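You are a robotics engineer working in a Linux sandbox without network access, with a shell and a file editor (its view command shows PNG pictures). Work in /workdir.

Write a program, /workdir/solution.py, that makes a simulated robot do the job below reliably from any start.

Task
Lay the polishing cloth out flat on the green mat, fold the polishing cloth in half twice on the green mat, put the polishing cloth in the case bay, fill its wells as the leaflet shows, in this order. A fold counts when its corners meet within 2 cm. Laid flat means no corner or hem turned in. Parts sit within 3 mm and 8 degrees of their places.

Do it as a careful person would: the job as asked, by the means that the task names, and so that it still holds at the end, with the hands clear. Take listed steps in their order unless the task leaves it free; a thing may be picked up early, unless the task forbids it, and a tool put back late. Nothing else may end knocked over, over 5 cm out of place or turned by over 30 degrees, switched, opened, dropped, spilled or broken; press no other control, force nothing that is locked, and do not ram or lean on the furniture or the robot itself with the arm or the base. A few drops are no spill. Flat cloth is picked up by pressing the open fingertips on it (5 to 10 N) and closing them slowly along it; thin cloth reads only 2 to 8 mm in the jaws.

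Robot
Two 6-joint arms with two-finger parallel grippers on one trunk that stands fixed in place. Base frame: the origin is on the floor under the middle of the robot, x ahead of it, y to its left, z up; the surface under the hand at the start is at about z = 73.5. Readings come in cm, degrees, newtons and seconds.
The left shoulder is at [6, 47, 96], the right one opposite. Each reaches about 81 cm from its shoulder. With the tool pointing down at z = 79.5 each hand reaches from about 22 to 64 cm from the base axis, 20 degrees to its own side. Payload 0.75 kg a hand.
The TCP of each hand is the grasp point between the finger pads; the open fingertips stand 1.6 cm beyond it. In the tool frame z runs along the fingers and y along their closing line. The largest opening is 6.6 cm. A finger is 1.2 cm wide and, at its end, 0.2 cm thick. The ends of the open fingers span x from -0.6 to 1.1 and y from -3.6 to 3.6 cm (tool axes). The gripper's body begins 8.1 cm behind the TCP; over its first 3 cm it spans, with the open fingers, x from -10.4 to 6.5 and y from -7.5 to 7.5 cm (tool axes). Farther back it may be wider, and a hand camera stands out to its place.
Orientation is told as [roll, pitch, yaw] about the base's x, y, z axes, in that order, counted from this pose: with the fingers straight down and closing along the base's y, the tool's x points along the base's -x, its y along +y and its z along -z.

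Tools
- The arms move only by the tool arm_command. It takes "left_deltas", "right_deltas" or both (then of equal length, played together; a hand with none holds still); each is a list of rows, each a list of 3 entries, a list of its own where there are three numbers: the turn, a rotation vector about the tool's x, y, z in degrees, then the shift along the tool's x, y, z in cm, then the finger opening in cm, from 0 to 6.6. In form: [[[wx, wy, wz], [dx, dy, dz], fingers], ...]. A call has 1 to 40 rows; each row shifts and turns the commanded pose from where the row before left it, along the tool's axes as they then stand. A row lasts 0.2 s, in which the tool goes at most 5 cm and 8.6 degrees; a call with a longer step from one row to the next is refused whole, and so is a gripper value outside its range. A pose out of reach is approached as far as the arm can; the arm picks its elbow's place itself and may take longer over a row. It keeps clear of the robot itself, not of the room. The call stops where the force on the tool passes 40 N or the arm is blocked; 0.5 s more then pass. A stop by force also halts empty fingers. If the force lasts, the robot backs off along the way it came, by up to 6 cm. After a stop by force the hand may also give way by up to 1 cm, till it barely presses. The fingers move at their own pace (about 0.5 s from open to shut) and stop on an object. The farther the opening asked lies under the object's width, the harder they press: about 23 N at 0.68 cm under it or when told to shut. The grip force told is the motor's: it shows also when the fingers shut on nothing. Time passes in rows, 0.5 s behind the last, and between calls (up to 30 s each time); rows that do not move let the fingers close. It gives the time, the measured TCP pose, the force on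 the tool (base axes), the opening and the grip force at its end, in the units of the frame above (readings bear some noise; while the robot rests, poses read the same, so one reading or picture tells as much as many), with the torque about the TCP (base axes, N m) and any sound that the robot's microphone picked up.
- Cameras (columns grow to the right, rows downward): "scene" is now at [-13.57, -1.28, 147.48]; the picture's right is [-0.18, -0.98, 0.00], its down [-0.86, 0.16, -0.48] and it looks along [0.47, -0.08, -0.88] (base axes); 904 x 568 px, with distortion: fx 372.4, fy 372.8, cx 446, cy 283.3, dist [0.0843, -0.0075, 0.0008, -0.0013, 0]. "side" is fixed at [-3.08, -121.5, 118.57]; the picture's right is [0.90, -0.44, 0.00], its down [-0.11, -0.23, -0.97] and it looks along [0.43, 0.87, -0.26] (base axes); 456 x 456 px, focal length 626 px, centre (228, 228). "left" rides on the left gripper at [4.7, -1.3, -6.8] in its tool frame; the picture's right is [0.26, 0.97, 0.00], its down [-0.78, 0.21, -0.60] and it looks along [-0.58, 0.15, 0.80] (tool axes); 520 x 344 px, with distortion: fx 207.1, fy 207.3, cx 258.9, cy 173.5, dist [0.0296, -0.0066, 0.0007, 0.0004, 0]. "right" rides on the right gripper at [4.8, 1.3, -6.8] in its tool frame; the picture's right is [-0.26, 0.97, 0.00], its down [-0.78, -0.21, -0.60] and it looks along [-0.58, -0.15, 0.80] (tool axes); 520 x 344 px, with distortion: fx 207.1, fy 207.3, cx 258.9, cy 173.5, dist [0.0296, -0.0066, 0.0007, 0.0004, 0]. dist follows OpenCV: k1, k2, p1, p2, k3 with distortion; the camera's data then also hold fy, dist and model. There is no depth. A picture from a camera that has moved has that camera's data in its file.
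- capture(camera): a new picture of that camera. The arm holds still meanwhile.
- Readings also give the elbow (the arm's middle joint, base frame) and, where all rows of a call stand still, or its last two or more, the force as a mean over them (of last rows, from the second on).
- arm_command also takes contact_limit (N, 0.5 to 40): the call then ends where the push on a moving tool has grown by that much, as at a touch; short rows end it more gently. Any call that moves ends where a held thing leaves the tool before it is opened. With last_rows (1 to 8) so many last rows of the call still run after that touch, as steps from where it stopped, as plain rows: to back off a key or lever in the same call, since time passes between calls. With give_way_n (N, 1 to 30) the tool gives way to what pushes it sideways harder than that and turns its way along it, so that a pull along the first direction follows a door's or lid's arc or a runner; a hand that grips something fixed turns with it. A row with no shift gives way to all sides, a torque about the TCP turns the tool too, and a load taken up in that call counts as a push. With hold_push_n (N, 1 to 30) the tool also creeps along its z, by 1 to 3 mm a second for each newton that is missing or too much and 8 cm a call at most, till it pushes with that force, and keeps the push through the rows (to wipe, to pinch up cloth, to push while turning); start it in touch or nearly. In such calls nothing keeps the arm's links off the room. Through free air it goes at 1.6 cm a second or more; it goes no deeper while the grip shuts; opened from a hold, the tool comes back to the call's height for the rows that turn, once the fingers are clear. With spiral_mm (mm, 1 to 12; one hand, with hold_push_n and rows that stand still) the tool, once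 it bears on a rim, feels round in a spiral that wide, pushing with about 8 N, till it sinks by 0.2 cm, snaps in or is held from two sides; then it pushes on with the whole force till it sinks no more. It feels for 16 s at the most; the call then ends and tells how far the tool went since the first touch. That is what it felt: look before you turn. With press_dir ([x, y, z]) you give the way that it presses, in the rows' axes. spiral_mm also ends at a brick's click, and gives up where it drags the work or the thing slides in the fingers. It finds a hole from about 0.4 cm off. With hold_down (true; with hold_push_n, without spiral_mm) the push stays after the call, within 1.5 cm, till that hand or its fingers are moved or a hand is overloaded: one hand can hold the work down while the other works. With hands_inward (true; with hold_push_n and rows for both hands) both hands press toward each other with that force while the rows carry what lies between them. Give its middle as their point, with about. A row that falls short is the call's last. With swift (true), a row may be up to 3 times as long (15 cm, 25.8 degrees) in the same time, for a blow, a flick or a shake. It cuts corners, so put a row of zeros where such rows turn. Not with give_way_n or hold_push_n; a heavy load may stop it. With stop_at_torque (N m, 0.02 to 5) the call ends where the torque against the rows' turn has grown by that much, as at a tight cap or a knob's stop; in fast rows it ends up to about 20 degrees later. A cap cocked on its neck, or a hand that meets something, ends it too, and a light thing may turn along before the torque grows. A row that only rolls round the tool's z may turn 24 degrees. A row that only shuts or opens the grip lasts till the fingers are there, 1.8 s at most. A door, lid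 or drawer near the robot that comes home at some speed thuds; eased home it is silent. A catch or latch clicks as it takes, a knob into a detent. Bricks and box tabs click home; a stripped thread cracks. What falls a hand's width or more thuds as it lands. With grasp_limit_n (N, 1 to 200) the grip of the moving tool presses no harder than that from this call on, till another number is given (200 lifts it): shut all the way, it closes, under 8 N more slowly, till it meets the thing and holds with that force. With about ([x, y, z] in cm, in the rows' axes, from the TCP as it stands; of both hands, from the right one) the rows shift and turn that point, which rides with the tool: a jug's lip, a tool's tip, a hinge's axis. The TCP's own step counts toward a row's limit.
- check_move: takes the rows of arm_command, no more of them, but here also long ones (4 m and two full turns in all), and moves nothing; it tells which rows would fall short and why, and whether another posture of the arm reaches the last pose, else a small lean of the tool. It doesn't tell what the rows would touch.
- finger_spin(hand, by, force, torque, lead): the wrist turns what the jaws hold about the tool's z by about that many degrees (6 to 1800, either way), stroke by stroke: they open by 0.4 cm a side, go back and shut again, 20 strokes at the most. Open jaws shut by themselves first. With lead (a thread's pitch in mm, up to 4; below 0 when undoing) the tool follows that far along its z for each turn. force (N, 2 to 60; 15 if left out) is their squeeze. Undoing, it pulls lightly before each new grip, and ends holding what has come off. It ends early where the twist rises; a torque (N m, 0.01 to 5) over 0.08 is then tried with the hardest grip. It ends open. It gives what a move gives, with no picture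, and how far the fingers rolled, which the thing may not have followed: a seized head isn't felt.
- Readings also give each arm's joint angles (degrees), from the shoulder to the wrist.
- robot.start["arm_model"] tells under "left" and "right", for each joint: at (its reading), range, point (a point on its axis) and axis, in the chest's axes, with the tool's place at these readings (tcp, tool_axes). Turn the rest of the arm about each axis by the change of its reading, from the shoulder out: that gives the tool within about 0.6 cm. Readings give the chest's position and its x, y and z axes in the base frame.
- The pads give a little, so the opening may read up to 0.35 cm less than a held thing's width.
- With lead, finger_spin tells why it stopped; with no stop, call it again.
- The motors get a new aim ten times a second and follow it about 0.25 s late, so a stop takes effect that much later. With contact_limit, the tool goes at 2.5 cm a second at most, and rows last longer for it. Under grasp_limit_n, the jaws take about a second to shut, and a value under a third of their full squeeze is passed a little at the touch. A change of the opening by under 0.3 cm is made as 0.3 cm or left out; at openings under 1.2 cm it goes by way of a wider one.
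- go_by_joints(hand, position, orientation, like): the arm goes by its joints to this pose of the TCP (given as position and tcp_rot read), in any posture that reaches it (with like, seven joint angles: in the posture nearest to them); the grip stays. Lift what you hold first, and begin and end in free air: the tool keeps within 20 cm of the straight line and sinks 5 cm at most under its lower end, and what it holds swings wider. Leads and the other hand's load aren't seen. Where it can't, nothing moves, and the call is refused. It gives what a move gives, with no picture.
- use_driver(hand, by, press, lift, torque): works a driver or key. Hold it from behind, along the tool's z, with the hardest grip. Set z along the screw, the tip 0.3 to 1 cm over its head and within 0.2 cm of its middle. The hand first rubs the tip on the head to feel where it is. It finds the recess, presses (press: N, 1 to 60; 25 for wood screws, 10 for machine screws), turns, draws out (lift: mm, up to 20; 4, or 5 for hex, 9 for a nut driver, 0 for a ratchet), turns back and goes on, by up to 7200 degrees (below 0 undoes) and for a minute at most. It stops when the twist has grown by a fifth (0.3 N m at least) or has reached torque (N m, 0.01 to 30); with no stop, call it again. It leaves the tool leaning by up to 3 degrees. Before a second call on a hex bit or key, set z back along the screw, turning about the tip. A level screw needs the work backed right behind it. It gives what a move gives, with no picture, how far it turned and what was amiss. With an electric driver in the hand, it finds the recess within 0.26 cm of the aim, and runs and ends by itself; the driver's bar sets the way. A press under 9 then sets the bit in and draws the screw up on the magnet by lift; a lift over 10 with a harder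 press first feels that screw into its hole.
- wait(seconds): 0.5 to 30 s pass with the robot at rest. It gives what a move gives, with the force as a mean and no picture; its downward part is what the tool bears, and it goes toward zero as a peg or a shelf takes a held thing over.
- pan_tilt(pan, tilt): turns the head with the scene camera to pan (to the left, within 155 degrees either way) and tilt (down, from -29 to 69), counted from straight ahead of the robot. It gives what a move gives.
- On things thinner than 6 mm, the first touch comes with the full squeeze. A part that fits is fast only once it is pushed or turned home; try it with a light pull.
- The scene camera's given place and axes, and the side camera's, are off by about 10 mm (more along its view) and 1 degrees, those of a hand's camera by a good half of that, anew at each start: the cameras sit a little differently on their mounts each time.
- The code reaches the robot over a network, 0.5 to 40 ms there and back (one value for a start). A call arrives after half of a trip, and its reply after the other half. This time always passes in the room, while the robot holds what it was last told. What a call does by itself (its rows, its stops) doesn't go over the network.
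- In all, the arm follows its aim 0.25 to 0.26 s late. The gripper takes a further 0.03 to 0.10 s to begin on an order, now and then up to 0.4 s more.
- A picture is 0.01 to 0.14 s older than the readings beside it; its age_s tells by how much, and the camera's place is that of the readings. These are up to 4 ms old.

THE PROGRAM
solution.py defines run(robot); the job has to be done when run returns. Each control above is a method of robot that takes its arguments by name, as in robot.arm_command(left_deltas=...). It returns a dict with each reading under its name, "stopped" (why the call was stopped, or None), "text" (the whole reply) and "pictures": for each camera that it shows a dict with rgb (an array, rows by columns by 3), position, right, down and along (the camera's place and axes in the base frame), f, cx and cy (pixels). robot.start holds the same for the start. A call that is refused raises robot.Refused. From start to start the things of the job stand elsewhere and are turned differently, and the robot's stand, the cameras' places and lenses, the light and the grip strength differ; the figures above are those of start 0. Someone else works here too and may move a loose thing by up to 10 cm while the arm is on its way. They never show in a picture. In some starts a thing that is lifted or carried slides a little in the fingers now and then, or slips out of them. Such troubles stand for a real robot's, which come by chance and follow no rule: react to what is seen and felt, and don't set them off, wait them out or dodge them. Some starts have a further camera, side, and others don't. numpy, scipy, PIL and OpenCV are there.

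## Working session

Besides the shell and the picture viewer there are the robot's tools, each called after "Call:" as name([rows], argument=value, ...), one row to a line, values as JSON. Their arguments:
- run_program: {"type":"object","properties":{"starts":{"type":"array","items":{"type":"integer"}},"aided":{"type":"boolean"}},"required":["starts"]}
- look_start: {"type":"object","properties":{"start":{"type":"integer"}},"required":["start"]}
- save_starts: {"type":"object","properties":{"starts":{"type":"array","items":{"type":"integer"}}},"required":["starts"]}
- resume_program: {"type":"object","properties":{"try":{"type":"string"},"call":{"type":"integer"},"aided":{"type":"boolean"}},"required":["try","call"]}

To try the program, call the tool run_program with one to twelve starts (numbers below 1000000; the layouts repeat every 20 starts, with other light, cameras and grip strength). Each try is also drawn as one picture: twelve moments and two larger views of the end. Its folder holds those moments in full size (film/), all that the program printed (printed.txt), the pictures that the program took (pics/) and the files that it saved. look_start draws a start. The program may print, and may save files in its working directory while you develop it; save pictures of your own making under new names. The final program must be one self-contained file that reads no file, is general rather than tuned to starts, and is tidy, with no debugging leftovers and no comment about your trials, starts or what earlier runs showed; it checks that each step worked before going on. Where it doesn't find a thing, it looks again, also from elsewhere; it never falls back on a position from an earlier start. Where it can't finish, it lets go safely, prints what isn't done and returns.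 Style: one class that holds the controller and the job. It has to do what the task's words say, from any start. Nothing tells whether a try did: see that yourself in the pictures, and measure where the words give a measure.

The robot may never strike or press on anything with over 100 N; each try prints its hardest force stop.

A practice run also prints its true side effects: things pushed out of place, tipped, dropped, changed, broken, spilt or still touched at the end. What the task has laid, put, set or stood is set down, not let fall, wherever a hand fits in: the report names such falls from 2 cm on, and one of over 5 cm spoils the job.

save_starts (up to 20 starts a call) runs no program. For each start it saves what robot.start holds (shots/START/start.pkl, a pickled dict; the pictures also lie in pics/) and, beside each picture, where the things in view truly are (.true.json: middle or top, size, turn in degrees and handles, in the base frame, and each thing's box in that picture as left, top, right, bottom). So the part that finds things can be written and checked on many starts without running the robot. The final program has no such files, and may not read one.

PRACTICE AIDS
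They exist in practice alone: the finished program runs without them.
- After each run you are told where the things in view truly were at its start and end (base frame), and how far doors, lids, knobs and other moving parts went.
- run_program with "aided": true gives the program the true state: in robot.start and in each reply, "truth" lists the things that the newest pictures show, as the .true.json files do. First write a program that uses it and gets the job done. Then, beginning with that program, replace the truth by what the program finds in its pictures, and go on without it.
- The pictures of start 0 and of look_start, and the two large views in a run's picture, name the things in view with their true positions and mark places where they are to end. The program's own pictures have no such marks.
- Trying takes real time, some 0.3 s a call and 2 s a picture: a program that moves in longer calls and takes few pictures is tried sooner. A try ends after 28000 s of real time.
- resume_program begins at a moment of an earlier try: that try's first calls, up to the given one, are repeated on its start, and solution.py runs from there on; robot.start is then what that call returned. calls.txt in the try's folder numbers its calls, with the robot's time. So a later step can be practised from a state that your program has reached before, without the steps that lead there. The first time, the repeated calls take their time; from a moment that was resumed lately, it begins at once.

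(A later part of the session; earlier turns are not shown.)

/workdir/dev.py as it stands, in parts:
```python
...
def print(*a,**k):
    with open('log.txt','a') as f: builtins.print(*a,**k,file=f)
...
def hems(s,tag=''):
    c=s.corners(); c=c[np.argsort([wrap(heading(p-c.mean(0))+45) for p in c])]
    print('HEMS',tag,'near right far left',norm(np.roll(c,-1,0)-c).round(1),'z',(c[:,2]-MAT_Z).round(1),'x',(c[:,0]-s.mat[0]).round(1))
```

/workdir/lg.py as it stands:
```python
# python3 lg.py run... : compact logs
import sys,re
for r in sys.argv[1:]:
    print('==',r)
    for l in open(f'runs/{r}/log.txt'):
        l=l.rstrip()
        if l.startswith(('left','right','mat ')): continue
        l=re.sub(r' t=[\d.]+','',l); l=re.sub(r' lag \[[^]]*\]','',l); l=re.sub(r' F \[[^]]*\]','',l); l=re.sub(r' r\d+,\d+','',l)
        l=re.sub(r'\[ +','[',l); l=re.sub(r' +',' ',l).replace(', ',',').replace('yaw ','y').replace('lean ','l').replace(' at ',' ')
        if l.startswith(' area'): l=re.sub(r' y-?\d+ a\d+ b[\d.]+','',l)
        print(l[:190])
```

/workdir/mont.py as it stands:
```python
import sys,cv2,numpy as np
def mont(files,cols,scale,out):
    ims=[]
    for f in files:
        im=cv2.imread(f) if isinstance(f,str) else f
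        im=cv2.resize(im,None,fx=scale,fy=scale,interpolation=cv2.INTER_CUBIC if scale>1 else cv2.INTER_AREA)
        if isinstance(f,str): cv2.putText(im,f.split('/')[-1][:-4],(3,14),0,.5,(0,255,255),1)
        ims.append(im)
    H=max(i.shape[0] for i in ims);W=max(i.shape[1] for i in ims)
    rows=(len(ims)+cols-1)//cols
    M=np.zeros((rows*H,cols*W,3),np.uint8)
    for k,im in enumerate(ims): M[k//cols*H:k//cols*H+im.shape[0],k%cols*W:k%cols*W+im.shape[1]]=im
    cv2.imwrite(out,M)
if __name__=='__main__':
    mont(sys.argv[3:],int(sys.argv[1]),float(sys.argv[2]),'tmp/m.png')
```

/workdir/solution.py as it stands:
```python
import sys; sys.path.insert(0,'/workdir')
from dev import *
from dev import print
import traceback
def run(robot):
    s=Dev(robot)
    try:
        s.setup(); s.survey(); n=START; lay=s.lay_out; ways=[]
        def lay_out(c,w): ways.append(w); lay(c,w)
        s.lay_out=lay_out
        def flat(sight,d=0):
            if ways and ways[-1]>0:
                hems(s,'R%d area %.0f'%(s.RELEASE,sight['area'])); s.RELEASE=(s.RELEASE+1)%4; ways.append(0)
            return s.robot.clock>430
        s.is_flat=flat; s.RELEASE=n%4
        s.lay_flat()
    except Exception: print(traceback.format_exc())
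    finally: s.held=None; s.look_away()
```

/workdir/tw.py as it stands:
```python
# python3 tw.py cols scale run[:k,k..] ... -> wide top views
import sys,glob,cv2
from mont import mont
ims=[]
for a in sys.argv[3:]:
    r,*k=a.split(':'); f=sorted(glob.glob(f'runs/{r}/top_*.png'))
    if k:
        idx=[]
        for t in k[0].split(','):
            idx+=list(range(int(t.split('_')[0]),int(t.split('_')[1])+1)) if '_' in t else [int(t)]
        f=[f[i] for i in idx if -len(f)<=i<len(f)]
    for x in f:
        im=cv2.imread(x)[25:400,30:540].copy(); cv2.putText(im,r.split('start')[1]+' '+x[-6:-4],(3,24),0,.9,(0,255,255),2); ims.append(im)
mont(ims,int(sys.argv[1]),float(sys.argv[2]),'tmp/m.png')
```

```bash
cd /workdir; cat > sq.py <<'EOF'
# python3 sq.py run... : one-line story of each run
import sys,re,glob
for r in [x for a in sys.argv[1:] for x in sorted(glob.glob(f'runs/{a}*'))]:
    out=[]
    for l in open(f'{r}/log.txt'):
        m=re.search(r'SNAP (\d+)',l)
        if m: k=m.group(1)
        for pat,f in ((r'^ +area (\d+)',lambda m:f'#{k}:{m[1]}'),(r'hang ([\d.]+) way (-?\d)',lambda m:f"h{m[1]}{'+' if m[2]=='1' else '-'}"),(r'draw out',lambda m:'D'),
            (r'STOP.*\((\w)\w+ hand\): the (\w+)',lambda m:f'!{m[1]}-{m[2]}'),(r'meet the other',lambda m:'!meet'),(r'Traceback',lambda m:'!!TRACE'),(r'strip at',lambda m:'F1'),(r'square at',lambda m:'F2'),(r'SPREAD 3d ([\d.]+)',lambda m:f'S={m[1]}'),(r'^(CLOTH \w+|FAILED.*|NOTE.*)',lambda m:m[1])):
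            m=re.search(pat,l)
            if m and (not out or out[-1]!=f(m)): out.append(f(m))
    print(r.split('start')[1],' '.join(out))
EOF
python3 sq.py 079; grep HEMS runs/079*/log.txt | sed 's/runs.079_start//; s/.log.txt:HEMS//; s/near right far left//' | sort -k2,2; rm -f tmp/m.png; python3 tw.py 10 0.31 079_start101:1_10 079_start103:1_10 079_start104:1_10 079_start105:1_10 079_start108:1_10 079_start114:1_10
```

```text
101 #0:276 D #1:364 h27.9- #2:810 h27.1+ #3:747 h27.0- #4:792 h27.3+ #5:792 h27.9- #6:733 D #7:317 h30.1- #8:486 D #9:314 !r-force h25.8- #10:460 D #11:316
103 #0:215 D #1:330 #2:330 D #3:221 h32.9- #4:394 h26.8+ #5:607 h26.6- #6:446 D !l-force #7:250 h21.9- #8:451 h39.6- #9:354 !r-force h27.3- #10:804 !l-held h29.9- #11:773
104 #0:215 D #1:286 h39.7- #2:352 !r-force h26.9+ #3:706 h26.5- #4:800 h27.9+ #5:798 h27.5- #6:775 h28.9- #7:807 h29.3+ #8:874 h29.2- #9:804 !l-held h43.0- #10:183
105 #0:249 D #1:450 h29.9- #2:715 h28.3+ #3:778 h26.7- #4:602 h26.9- #5:719 h27.8+ #6:717 h25.7- #7:510 h28.5+ #8:751 h43.2- #9:312 #10:312
108 #0:267 D #1:346 h27.2- #2:688 D #3:332 h42.6- #4:437 h26.3+ #5:401 h25.3- #6:295 D !l-force #7:220 !r-held h28.4- #8:321 !l-held h24.5- #9:382 #10:382 D #11:266 h32.5- #12:486
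114 #0:232 D #1:318 h27.6- #2:734 h29.9- #3:837 h27.1+ #4:858 h27.7- #5:752 h28.5- #6:846 D #7:310 h28.6- #8:578 !l-held h29.3- #9:199 D #10:285
104 R0 area 706  [29.3 28.  21.8 27.9] z [0.4 0.2 0.1 0.1] x [-18.3  11.    4.9 -16.9]
108 R0 area 401  [26.6 36.  21.4  1.4] z [0.5 0.1 1.3 0.6] x [-16.8 -15.3   5.8 -15.4]
101 R1 area 747  [26.1 29.  27.4 28.6] z [0.6 0.5 0.1 0.1] x [-17.    9.1  11.6 -15.8]
104 R1 area 798  [28.6 26.9 19.9 28.4] z [1.2 0.3 0.1 1.8] x [-16.6  12.    3.5 -16.2]
105 R1 area 778  [28.6 28.3 22.7 28.5] z [0.8 0.5 0.1 1.2] x [-17.3  11.3   6.1 -16.6]
101 R2 area 792  [24.1 29.2 28.2 28.5] z [0.1 2.1 1.9 0.1] x [-16.5   7.5  12.  -16.1]
104 R2 area 874  [28.4 29.6 26.9 29.1] z [0.9 1.1 1.4 1. ] x [-17.2  11.2   9.2 -17.7]
105 R2 area 717  [27.5 29.1 23.4 28.4] z [0.1 0.3 0.6 0.1] x [-16.8  10.7   6.3 -17. ]
114 R2 area 858  [28.1 29.2 29.6 29.3] z [0.8 1.5 0.1 0.3] x [-15.9 -16.   13.2  13.4]
103 R3 area 607  [28.3 25.5 17.2 29.1] z [0.1 0.9 0.2 0.7] x [-17.1 -17.7   4.3  12. ]
105 R3 area 751  [26.  29.3 23.9 29.5] z [0.4 1.4 1.5 0.1] x [-18.2   7.6   5.9 -17.8]
```

View /workdir/tmp/m.png

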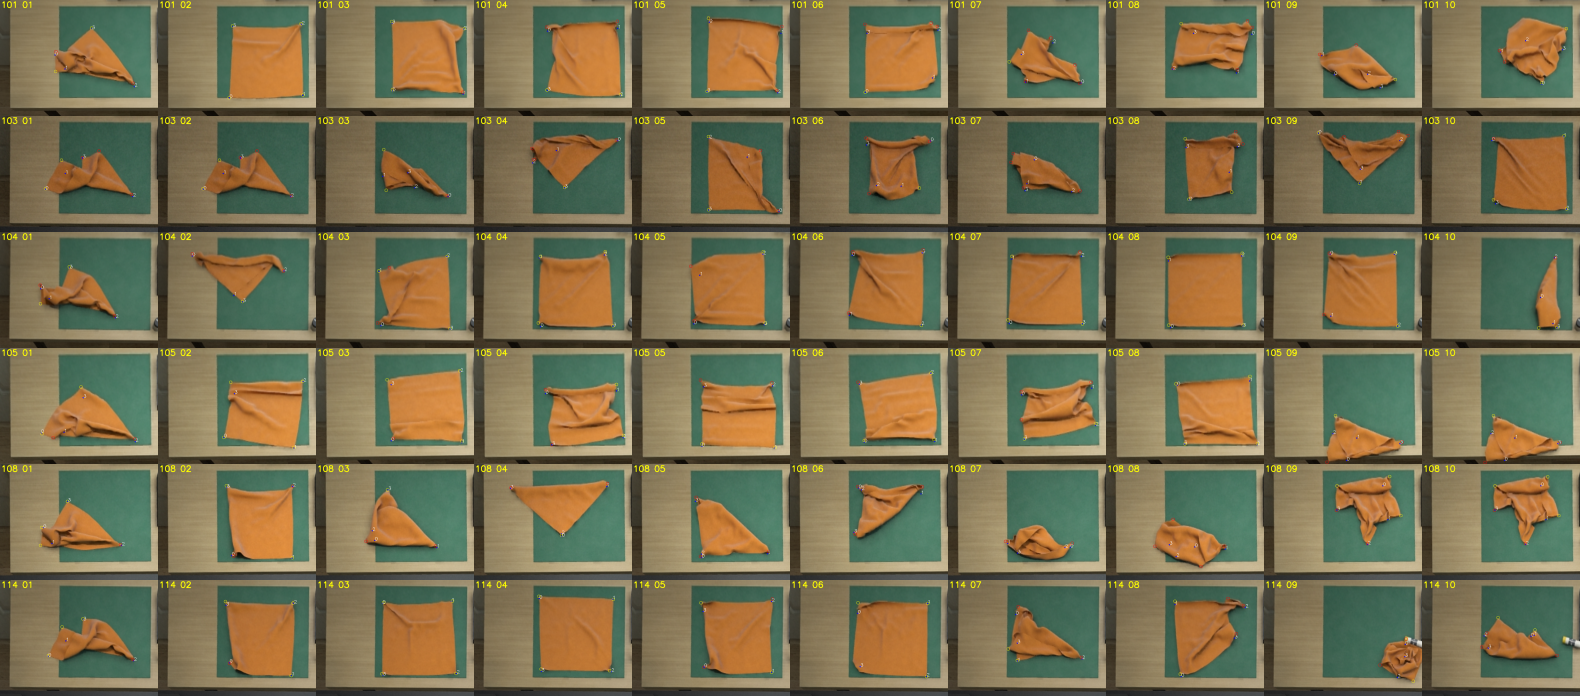

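```bash
cd /workdir; cat > tmp/x.py <<'EOF'
import glob,cv2
from mont import mont
ims=[cv2.imread(f'runs/079_start{r}/top_{k:02d}.png')[40:370,210:530] for r,k in ((104,7),(104,8),(114,3),(114,4),(101,2))]
for r in (101,104,114,108,105,103):
    f=sorted(glob.glob(f'runs/079_start{r}/side_*.png'))
    if f and len(ims)<10:
        print(r,f[:5]); ims+=[cv2.resize(cv2.imread(x)[100:380,70:342],(320,330)) for x in f[:5]]
mont(ims[:10],5,0.95,'tmp/m.png')
EOF
rm -f tmp/m.png; python3 - < tmp/x.py; python3 lg.py 079_start104 | grep -E "SNAP [78]" | cut -c1-130;  python3 lg.py 079_start114 | grep -E "SNAP [34]" | cut -c1-130
```

```text
[253] SNAP 7 see [[-16.0,17.6,1.6],[10.0,16.6,1.0],[11.1,-11.6,1.3],[-16.1,-11.9,0.1]] top 75.6 open 0.89
[290] SNAP 8 see [[-17.7,16.2,1.0],[9.2,17.1,1.4],[11.2,-12.4,1.1],[-17.2,-12.9,0.9]] top 75.3 open 0.96
[106] SNAP 3 see [[11.5,15.5,0.1],[12.3,-12.3,0.1],[-16.8,-14.4,0.8],[-17.6,15.3,1.0]] top 75.0 open 0.96
[143] SNAP 4 see [[13.4,16.0,0.3],[13.2,-13.6,0.1],[-16.0,-13.0,1.5],[-15.9,15.1,0.8]] top 75.2 open 0.98
```

View /workdir/tmp/m.png

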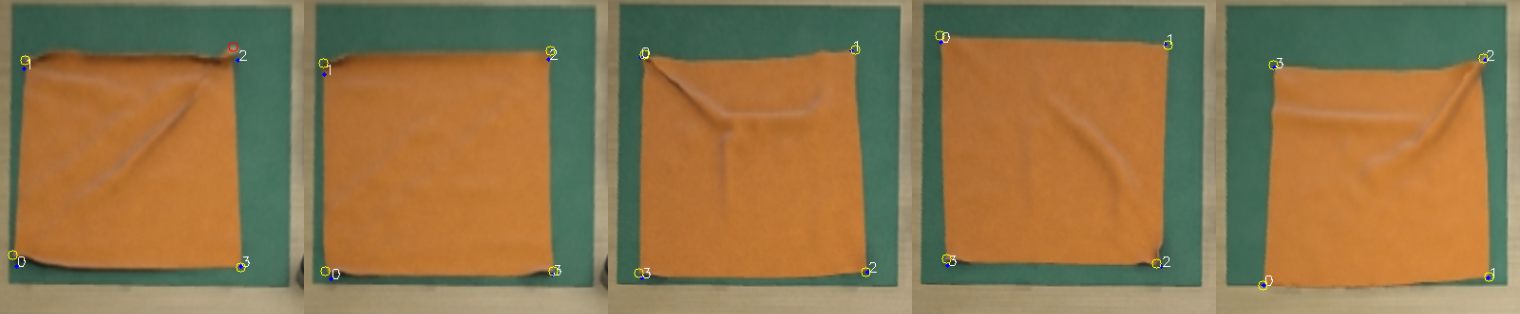

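```bash
cd /workdir; wc -l src/*.py dev.py solution.py; cat src/00_head.py src/10_arms.py
```

```text
   159 src/00_head.py
   225 src/10_arms.py
   234 src/20_cams.py
   115 src/30_cloth_sight.py
   122 src/40_cloth_hand.py
   160 src/45_flat.py
   242 src/50_fold.py
   241 src/60_parts_sight.py
   159 src/70_parts.py
    58 src/90_job.py
   134 dev.py
    18 solution.py
  1867 total
"""Lay out and fold a polishing cloth, put it in its case and fill the case's wells.

Lengths are in cm and angles in degrees, in the robot's base frame. A pose is
(point, axes) of the middle between the fingertips, where it truly is.
"""
import re

import cv2
import numpy as np
from scipy.optimize import least_squares
from scipy.spatial.transform import Rotation

HANDS = ("left", "right")
SIDE = {"left": 1, "right": -1}
UP = np.array([0.0, 0.0, 1.0])
TOOL_DOWN = np.diag([-1.0, 1.0, -1.0])
TIP = np.array([0.4, 0.0, 1.6])     # the fingertips, from the TCP in tool axes
UPPER_ARM, FOREARM, HAND = 30.6, 30.0, 20.0
OPEN = 6.6
BODY = np.array([                   # boxes round the gripper, in tool axes from the fingertips
    [[-3.4, -7.5, -10.1], [2.6, 7.5, -6.6]],
    [[-10.8, -2.5, -14.6], [2.6, 2.5, -9.7]],
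    [[2.6, -3.5, -11.0], [6.3, 3.5, -7.9]],
    [[-4.5, -4.5, -23.0], [4.5, 4.5, -10.0]]])

TABLE_Z = 73.5
MAT_Z = 73.7
TRAVEL_Z = 88.0                     # fingertips at this height clear all that stands on the table
MAT = 37.0                          # side of the green mat
CLOTH = 30.0                        # side of the cloth
CASE_Z = 75.7                       # top of the case's block of wells
FLOOR_Z = 73.9                      # floor of the wells and the bay
WELL_DEPTH = 1.68                   # below the chamfer
BAY = np.array([0.0, 5.0, 0.0])     # the bay's middle, in the case's axes

# The parts in the leaflet's order. well: x, y and radius in the case's axes; grip: the fingertips' height
# over the foot; bands: (bottom, top, radius, colour) from the foot up; rings: (height, radius, half the arc)
# of the edges that the camera of the holding hand sees.
PARTS = {
    "dust blower": {
        "well": (7.2, -12.1, 1.27), "grip": 3.5,
        "bands": ((0, 3.4, 1.2, "red"), (3.4, 5.7, 1.8, "red"), (5.7, 8.8, 0.3, None)),
        "rings": ((0, 1.18, 40), (6.8, 0.33, 110), (8.8, 0.17, 180))},
    "lens spray": {
        "well": (7.2, -7.1, 1.47), "grip": 3.6,
        "bands": ((0, 2.8, 1.4, None), (2.8, 6.4, 1.4, "cool"), (6.4, 8.8, 0.9, "blue")),
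        "rings": ((0, 1.4, 70), (2.37, 1.41, 70), (5.0, 1.41, 60), (6.26, 0.94, 80), (8.8, 0.8, 180))},
    "dusting brush": {
        "well": (1.82, -12.1, 1.02), "grip": 2.8,
        "bands": ((0, 4.0, 0.95, "dark"), (4.0, 5.3, 0.8, None), (5.3, 7.2, 0.95, "brown")),
        "rings": ((0, 0.95, 70), (4.1, 0.8, 70), (5.3, 0.74, 70), (7.2, 0.68, 180))},
    "swab tube": {
        "well": (1.82, -7.1, 1.17), "grip": 4.2,
        "bands": ((0, 2.2, 1.1, None), (2.2, 4.9, 1.1, "dark"), (4.9, 6.5, 1.1, None), (6.5, 7.6, 1.15, "yellow")),
        "rings": ((0, 1.1, 70), (2.53, 1.11, 70), (5.1, 1.11, 60), (6.35, 1.16, 60), (7.55, 1.17, 180))},
    "grease pot": {
        "well": (-2.58, -9.6, 1.88), "grip": 2.1,
        "bands": ((0, 2.6, 1.78, None), (2.6, 3.6, 1.85, "slate")),
        "rings": ((0, 1.8, 60), (2.6, 1.86, 60), (3.6, 1.85, 180))},
    "green filter": {
        "well": (-7.2, -12.1, 1.69), "grip": 1.9,
        "bands": ((0, 3.2, 1.6, "green"),), "rings": ((0, 1.6, 60), (3.2, 1.6, 180))},
    "red filter": {
        "well": (-7.2, -7.1, 1.69), "grip": 1.9,
        "bands": ((0, 3.2, 1.6, "red"),), "rings": ((0, 1.6, 60), (3.2, 1.6, 180))}}


def vec(*values):
    return np.array(values, float)


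def norm(v):
    return np.linalg.norm(v, axis=-1)


def unit(v):
    return v / np.maximum(norm(v), 1e-9)[..., None]


def turn(rotvec):
    return Rotation.from_rotvec(rotvec, degrees=True).as_matrix()


def rotvec(matrix):
    return Rotation.from_matrix(matrix).as_rotvec(degrees=True)


def heading(v):
    return np.degrees(np.arctan2(v[1], v[0]))


def toward(angle):
    return vec(np.cos(np.radians(angle)), np.sin(np.radians(angle)), 0)


def wrap(angle, period=360.0):
    return (angle + period / 2) % period - period / 2


def above(value, limit, width):
    """A soft test: 0 well under the limit, 1 well over it."""
    return np.clip((value - limit) / width + 0.5, 0, 1)


def at_height(point, z):
    return vec(point[0], point[1], z)


def grid(half_x, half_y, step):
    """Level offsets round the origin."""
    x, y = np.meshgrid(*(np.arange(-half, half + step / 2, step) for half in (half_x, half_y)))
    return np.stack([x.ravel(), y.ravel(), np.zeros(x.size)], -1)


def yaw_of(axes):
    """The yaw of a tool once it is stood upright the shortest way."""
    upright = turn(unit(np.cross(axes[:, 2], -UP)) * lean_of(axes)) @ axes
    return heading(-upright[:, 0])


def lean_of(axes):
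    return np.degrees(np.arccos(np.clip(-axes[2, 2], -1, 1)))


def tool_axes(yaw, lean=0.0):
    """Fingers down, leaning forward along yaw, closing level and across it."""
    return turn(UP * yaw) @ turn(vec(0, -lean, 0)) @ TOOL_DOWN


class Job:
    """The controller and the job."""

    def __init__(self, robot):
        self.robot = robot
        self.reading = robot.start
        self.shoulder = {h: np.add(robot.start["arm_model"][h]["point"][1], robot.start["chest position"])
                         for h in HANDS}
        self.command = {h: self.read_tcp(h) for h in HANDS}
        self.opening = {h: OPEN for h in HANDS}
        self.arm_errors = {h: [] for h in HANDS}
        self.told_mount, self.mount = {}, {}
        for h in HANDS:
            camera = self.camera_of(robot.start["pictures"][h])
            point, axes = self.command[h]
            self.told_mount[h] = (axes.T @ (camera["at"] - point) - TIP, axes.T @ camera["axes"])
            self.mount[h] = self.told_mount[h]
        self.gains = {name: np.ones(3) for name in HANDS + ("scene",)}
        self.head_error = np.zeros(6)
        self.mat, self.mat_axes = None, np.eye(3)
        self.grip_turn = {h: 0 for h in HANDS}
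        self.grip_doubt = {h: np.inf for h in HANDS}
        self.let_go_at = []
        self.fold_heading = 0
        self.held, self.lean = None, 0
        self.case, self.case_axes = None, np.eye(3)
        self.places = {}
        self.seated = []
        self.done = []

    # ------------------------------------------------------------------ arms

    def read_tcp(self, hand):
        angles = self.reading[hand + "_tcp_rot"]
        axes = Rotation.from_euler("xyz", angles, degrees=True).as_matrix() @ TOOL_DOWN
        return np.array(self.reading[hand + "_position"], float), axes

    def arm_plane(self, hand, point, axes):
        """The turn into the arm's upright plane, and a key for how near two postures are."""
        wrist = point - HAND * axes[:, 2]
        return turn(UP * heading(wrist - self.shoulder[hand])), np.r_[point, wrist]

    def arm_error(self, hand, point, axes):
        """Shift and turn from a read pose to the true one, smoothed over all sightings but the last."""
        if not self.arm_errors[hand]:
            return np.zeros(3), np.eye(3)
        plane, key = self.arm_plane(hand, point, axes)
        keys, errors = (np.array(column) for column in zip(*self.arm_errors[hand][-40:]))

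        def likeness(a):
            return 4 + np.exp(-(norm(a - keys) / 45) ** 2) + 0.05 * np.exp(-(norm(a - keys) / 20) ** 2)

        noise = np.diag([0.1] * (len(keys) - 1) + [0.001])
        error = likeness(key) @ np.linalg.solve(likeness(keys[:, None]) + noise, errors)
        return plane @ error[:3], turn(plane @ error[3:])

    def note_arm_error(self, hand, read, true):
        plane, key = self.arm_plane(hand, *read)
        error = np.r_[plane.T @ (true[0] - read[0]), plane.T @ rotvec(true[1] @ read[1].T)]
        self.arm_errors[hand].append((key, error))

    def true_pose(self, hand, point, axes):
        shift, rotation = self.arm_error(hand, point, axes)
        return point + shift, rotation @ axes

    def tcp_for(self, hand, point, axes):
        read = point, axes
        for _ in range(3):
            shift, rotation = self.arm_error(hand, *read)
            read = point - shift, rotation.T @ axes
        return read[0] - read[1] @ TIP, read[1]

    def pose(self, hand):
        """Where the fingertips are."""
        point, axes = self.read_tcp(hand)
        return self.true_pose(hand, point + axes @ TIP, axes)

    def aim(self, hand):
        """Where the fingertips are told to be."""
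        point, axes = self.command[hand]
        return self.true_pose(hand, point + axes @ TIP, axes)

    def reaches(self, hand, point, axes, margin=2.4):
        shift, rotation = self.arm_error(hand, point, axes)
        axes = rotation.T @ axes
        wrist = point - shift - axes @ TIP - HAND * axes[:, 2] - self.shoulder[hand]
        span, out = norm(wrist), norm(wrist[:2])
        if not 16 < span < UPPER_ARM + FOREARM - margin:
            return False
        rise = np.arctan2(out, wrist[2]) - np.arccos((UPPER_ARM ** 2 + span ** 2 - FOREARM ** 2)
                                                     / (2 * UPPER_ARM * span))
        elbow = UPPER_ARM * (toward(heading(wrist)) * np.sin(rise) + UP * np.cos(rise))
        forearm = unit(wrist - elbow)
        bent_down = np.cross(forearm, axes[:, 2]) @ toward(heading(wrist) + 90)
        return np.degrees(rise) < 81.3 - margin and bent_down > 0.3 and forearm @ axes[:, 2] > -0.5

    def clearance(self, point, axes, opening=OPEN, ignore=()):
        """How far the gripper stays from all that stands on the table."""
        balls = [np.r_[foot + axis * z, radius] for name, (foot, axis) in self.places.items() if name not in ignore
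                 for low, high, radius, _ in PARTS[name]["bands"] for z in np.linspace(low + radius / 3, high - radius / 3, 3)]
        if not balls:
            return np.inf
        balls = np.array(balls)
        fingers = np.array([[[-half, opening / 2, top], [half, opening / 2 + thick, top + 1.65]]
                            for half, thick, top in ((1.1, 0.9, -1.65), (1.6, 1.6, -3.3), (2.1, 2.3, -4.95), (2.6, 3, -6.6))])
        boxes = np.concatenate([BODY, fingers])
        local = (balls[:, :3] - point) @ axes
        local[:, 1] = np.abs(local[:, 1])
        outside = np.maximum(np.maximum(boxes[:, :1] - local, local - boxes[:, 1:]), 0)
        return (norm(outside) - balls[:, 3]).min()

    def bearing(self, hand, point):
        return heading(point - self.shoulder[hand])

    def leaning(self, hand, point, yaw=None, wish=0):
        """Tool axes with this yaw that lean away from the shoulder as near to the wish as the reach allows."""
        out = self.bearing(hand, point)
        for lean in np.r_[np.arange(wish, 85, 2), np.arange(wish - 2, -1, -2)]:
            axes = turn(toward(out - 90) * lean) @ tool_axes(out if yaw is None else yaw)
            if self.reaches(hand, point, axes):
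                return axes
        return None

    def route(self, ways, step=4.0):
        """Rows of TCP poses through the waypoints; each is {hand: (point, axes, opening)}."""
        now = {h: self.command[h] + (self.opening[h],) for way in ways for h in way}
        rows = {h: [] for h in now}
        for way in ways:
            goal = dict(now)
            for h, (point, axes, opening) in way.items():
                pose = now[h][:2] if point is None else self.tcp_for(h, point, axes)
                goal[h] = pose + (now[h][2] if opening is None else opening,)
            turns = {h: rotvec(now[h][1].T @ goal[h][1]) for h in now}
            count = max(max(norm(goal[h][0] - now[h][0]) / step, norm(turns[h]) / 8.3) for h in now)
            count = max(1, int(np.ceil(count)))
            for h in now:
                rows[h] += [(now[h][0] + (goal[h][0] - now[h][0]) * f, now[h][1] @ turn(turns[h] * f), goal[h][2])
                            for f in np.arange(1, count + 1) / count]
            now = goal
        return rows

    def play(self, rows, **options):
        """Send the rows; False if the robot stopped on the way."""
        for first in range(0, len(next(iter(rows.values()))), 40):
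            passed, deltas = {}, {}
            for h in rows:
                passed[h] = [self.command[h] + (self.opening[h],)] + rows[h][first:first + 40]
                deltas[h + "_deltas"] = [[rotvec(a[1].T @ b[1]).tolist(), (a[1].T @ (b[0] - a[0])).tolist(),
                                          float(b[2])] for a, b in zip(passed[h], passed[h][1:])]
            lags = {h: self.command[h][0] - self.read_tcp(h)[0] for h in rows}
            self.reading = self.robot.arm_command(**deltas, **options)
            short = [line for line in self.reading["text"].splitlines() if "short by" in line]
            stop = self.reading["stopped"] or "".join(short)
            for h in rows:
                point, axes, self.opening[h] = passed[h][-1]
                self.command[h] = (point, axes)
                if stop:
                    self.resume_after_stop(h, passed[h], stop, lags[h])
            if stop:
                return False
        return True

    def resume_after_stop(self, hand, passed, stop, lag):
        """After a stop the command lies on the rows' line, as far as the tool got."""
        found = re.search(r"row (\d+)", stop)
        row = min(int(found.group(1)), len(passed) - 1) if found else len(passed) - 1
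        self.opening[hand] = passed[row][2]
        point, axes = self.read_tcp(hand)
        if "now the measured one" in stop and (hand in stop or "hand)" not in stop):
            self.command[hand] = (point, axes)
            return
        best = np.inf
        for a, b in zip(passed[:row], passed[1:row + 1]):
            for f in np.linspace(0, 1, 11):
                pose = (a[0] + (b[0] - a[0]) * f, a[1] @ turn(rotvec(a[1].T @ b[1]) * f))
                miss = norm(pose[0] - point) + 0.05 * norm(rotvec(pose[1].T @ axes))
                if miss < best:
                    best, self.command[hand] = miss, pose
        if best > 2.5 or hand + " hand out of reach" in stop:
            self.command[hand] = (point + lag, axes)

    def move(self, hand, point, axes=None, opening=None, step=4.0, rest=0, **options):
        axes = self.aim(hand)[1] if axes is None else axes
        ways = [{hand: (point, axes, opening)}] + [{hand: (None, None, None)}] * rest
        return self.play(self.route(ways, step), **options)

    def steer(self, goals, **options):
        """One step to {hand: (point, axes)} that also makes up for how far the hand trails."""
        way = {}
        for h, (point, axes) in goals.items():
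            (at, turned), (aim, aimed) = self.pose(h), self.aim(h)
            lag, twist = aim - at, rotvec(aimed @ turned.T)
            way[h] = (point + lag / max(1, norm(lag) / 2.5), turn(twist / max(1, norm(twist) / 7)) @ axes, None)
        return self.play(self.route([way], 1.5), **options)

    def station(self, hand, point=None, axes=None):
        """A pose, by default the present aim, as (point, yaw, least lean) with the yaw as the wrist counts it."""
        if point is None:
            point, axes = self.aim(hand)
        out = self.bearing(hand, point)
        return point, out + wrap(yaw_of(axes) - out), lean_of(axes)

    def ways_along(self, stations, step=4.6):
        """Waypoints through a list of {hand: station} that lean as the reach needs; None if out of reach."""
        ways = []
        for start, end in zip(stations, stations[1:]):
            count = int(max(max(norm(end[h][0] - start[h][0]) / step, abs(end[h][1] - start[h][1]) / 24) for h in end)) + 1
            for f in np.arange(1, count + 1) / count:
                ways.append({})
                for h in end:
                    point, yaw, least = (u + (v - u) * f for u, v in zip(start[h], end[h]))
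                    ways[-1][h] = (point, self.leaning(h, point, yaw, least), None)
                    if ways[-1][h][1] is None:
                        return None
        return ways

    def room_along(self, stations):
        """The least clearance on the way through these stations; far below zero if they are out of reach."""
        ways = self.ways_along(stations[:1] + stations)
        return -99 if ways is None else min(self.clearance(*way[h][:2], 3) for way in ways for h in way)

    def carry(self, stations, step=2.5, **options):
        """Take the hands together from where they are through a list of {hand: station}."""
        ways = self.ways_along([{h: self.station(h) for h in stations[0]}] + stations, step)
        return ways is not None and self.play(self.route(ways, 4.95), **options)

    def approach(self, poses, opening):
        """Go over everything on the table to {hand: (point, axes)}."""
        start = {h: self.station(h) for h in poses}
        end = {h: self.station(h, *poses[h]) for h in poses}
        stations = [start]
        if any(norm((end[h][0] - start[h][0])[:2]) > 6 or abs(end[h][1] - start[h][1]) > 30 for h in poses):
            stations += [{h: (at_height(p, max(p[2], TRAVEL_Z)), yaw, lean) for h, (p, yaw, lean) in place.items()}
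                         for place in (start, end)]
        ways = (self.ways_along(stations) or []) + [{h: poses[h] + (None,) for h in poses}]
        ways = [{h: way[h][:2] + (opening,) for h in way} for way in ways]
        return self.play(self.route(ways + [{h: (None, None, None) for h in poses}], 4.8))

    def grip(self, openings, **options):
        """Work the fingers through {hand: openings} with the arms still."""
        count = max(len(o) for o in openings.values())
        return self.play({h: [self.command[h] + (o[min(i, len(o) - 1)],) for i in range(count)]
                          for h, o in openings.items()}, **options)

    def parking(self, hand):
        return self.shoulder[hand] + vec(18, 0, 8), tool_axes(-10 * SIDE[hand])

    def park(self, *hands):
        """Raise the hands, then draw them back beside the shoulders."""
        hands, opening = hands or HANDS, None if self.held else OPEN
        if not self.approach({h: self.parking(h) for h in hands}, opening):
            for h in 2 * hands[::-1]:
                point = self.pose(h)[0]
                self.move(h, point + UP * 2 - toward(self.bearing(h, point)) * 6 * (point[2] > TABLE_Z + 1.5))
                self.approach({h: self.parking(h)}, opening)
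```

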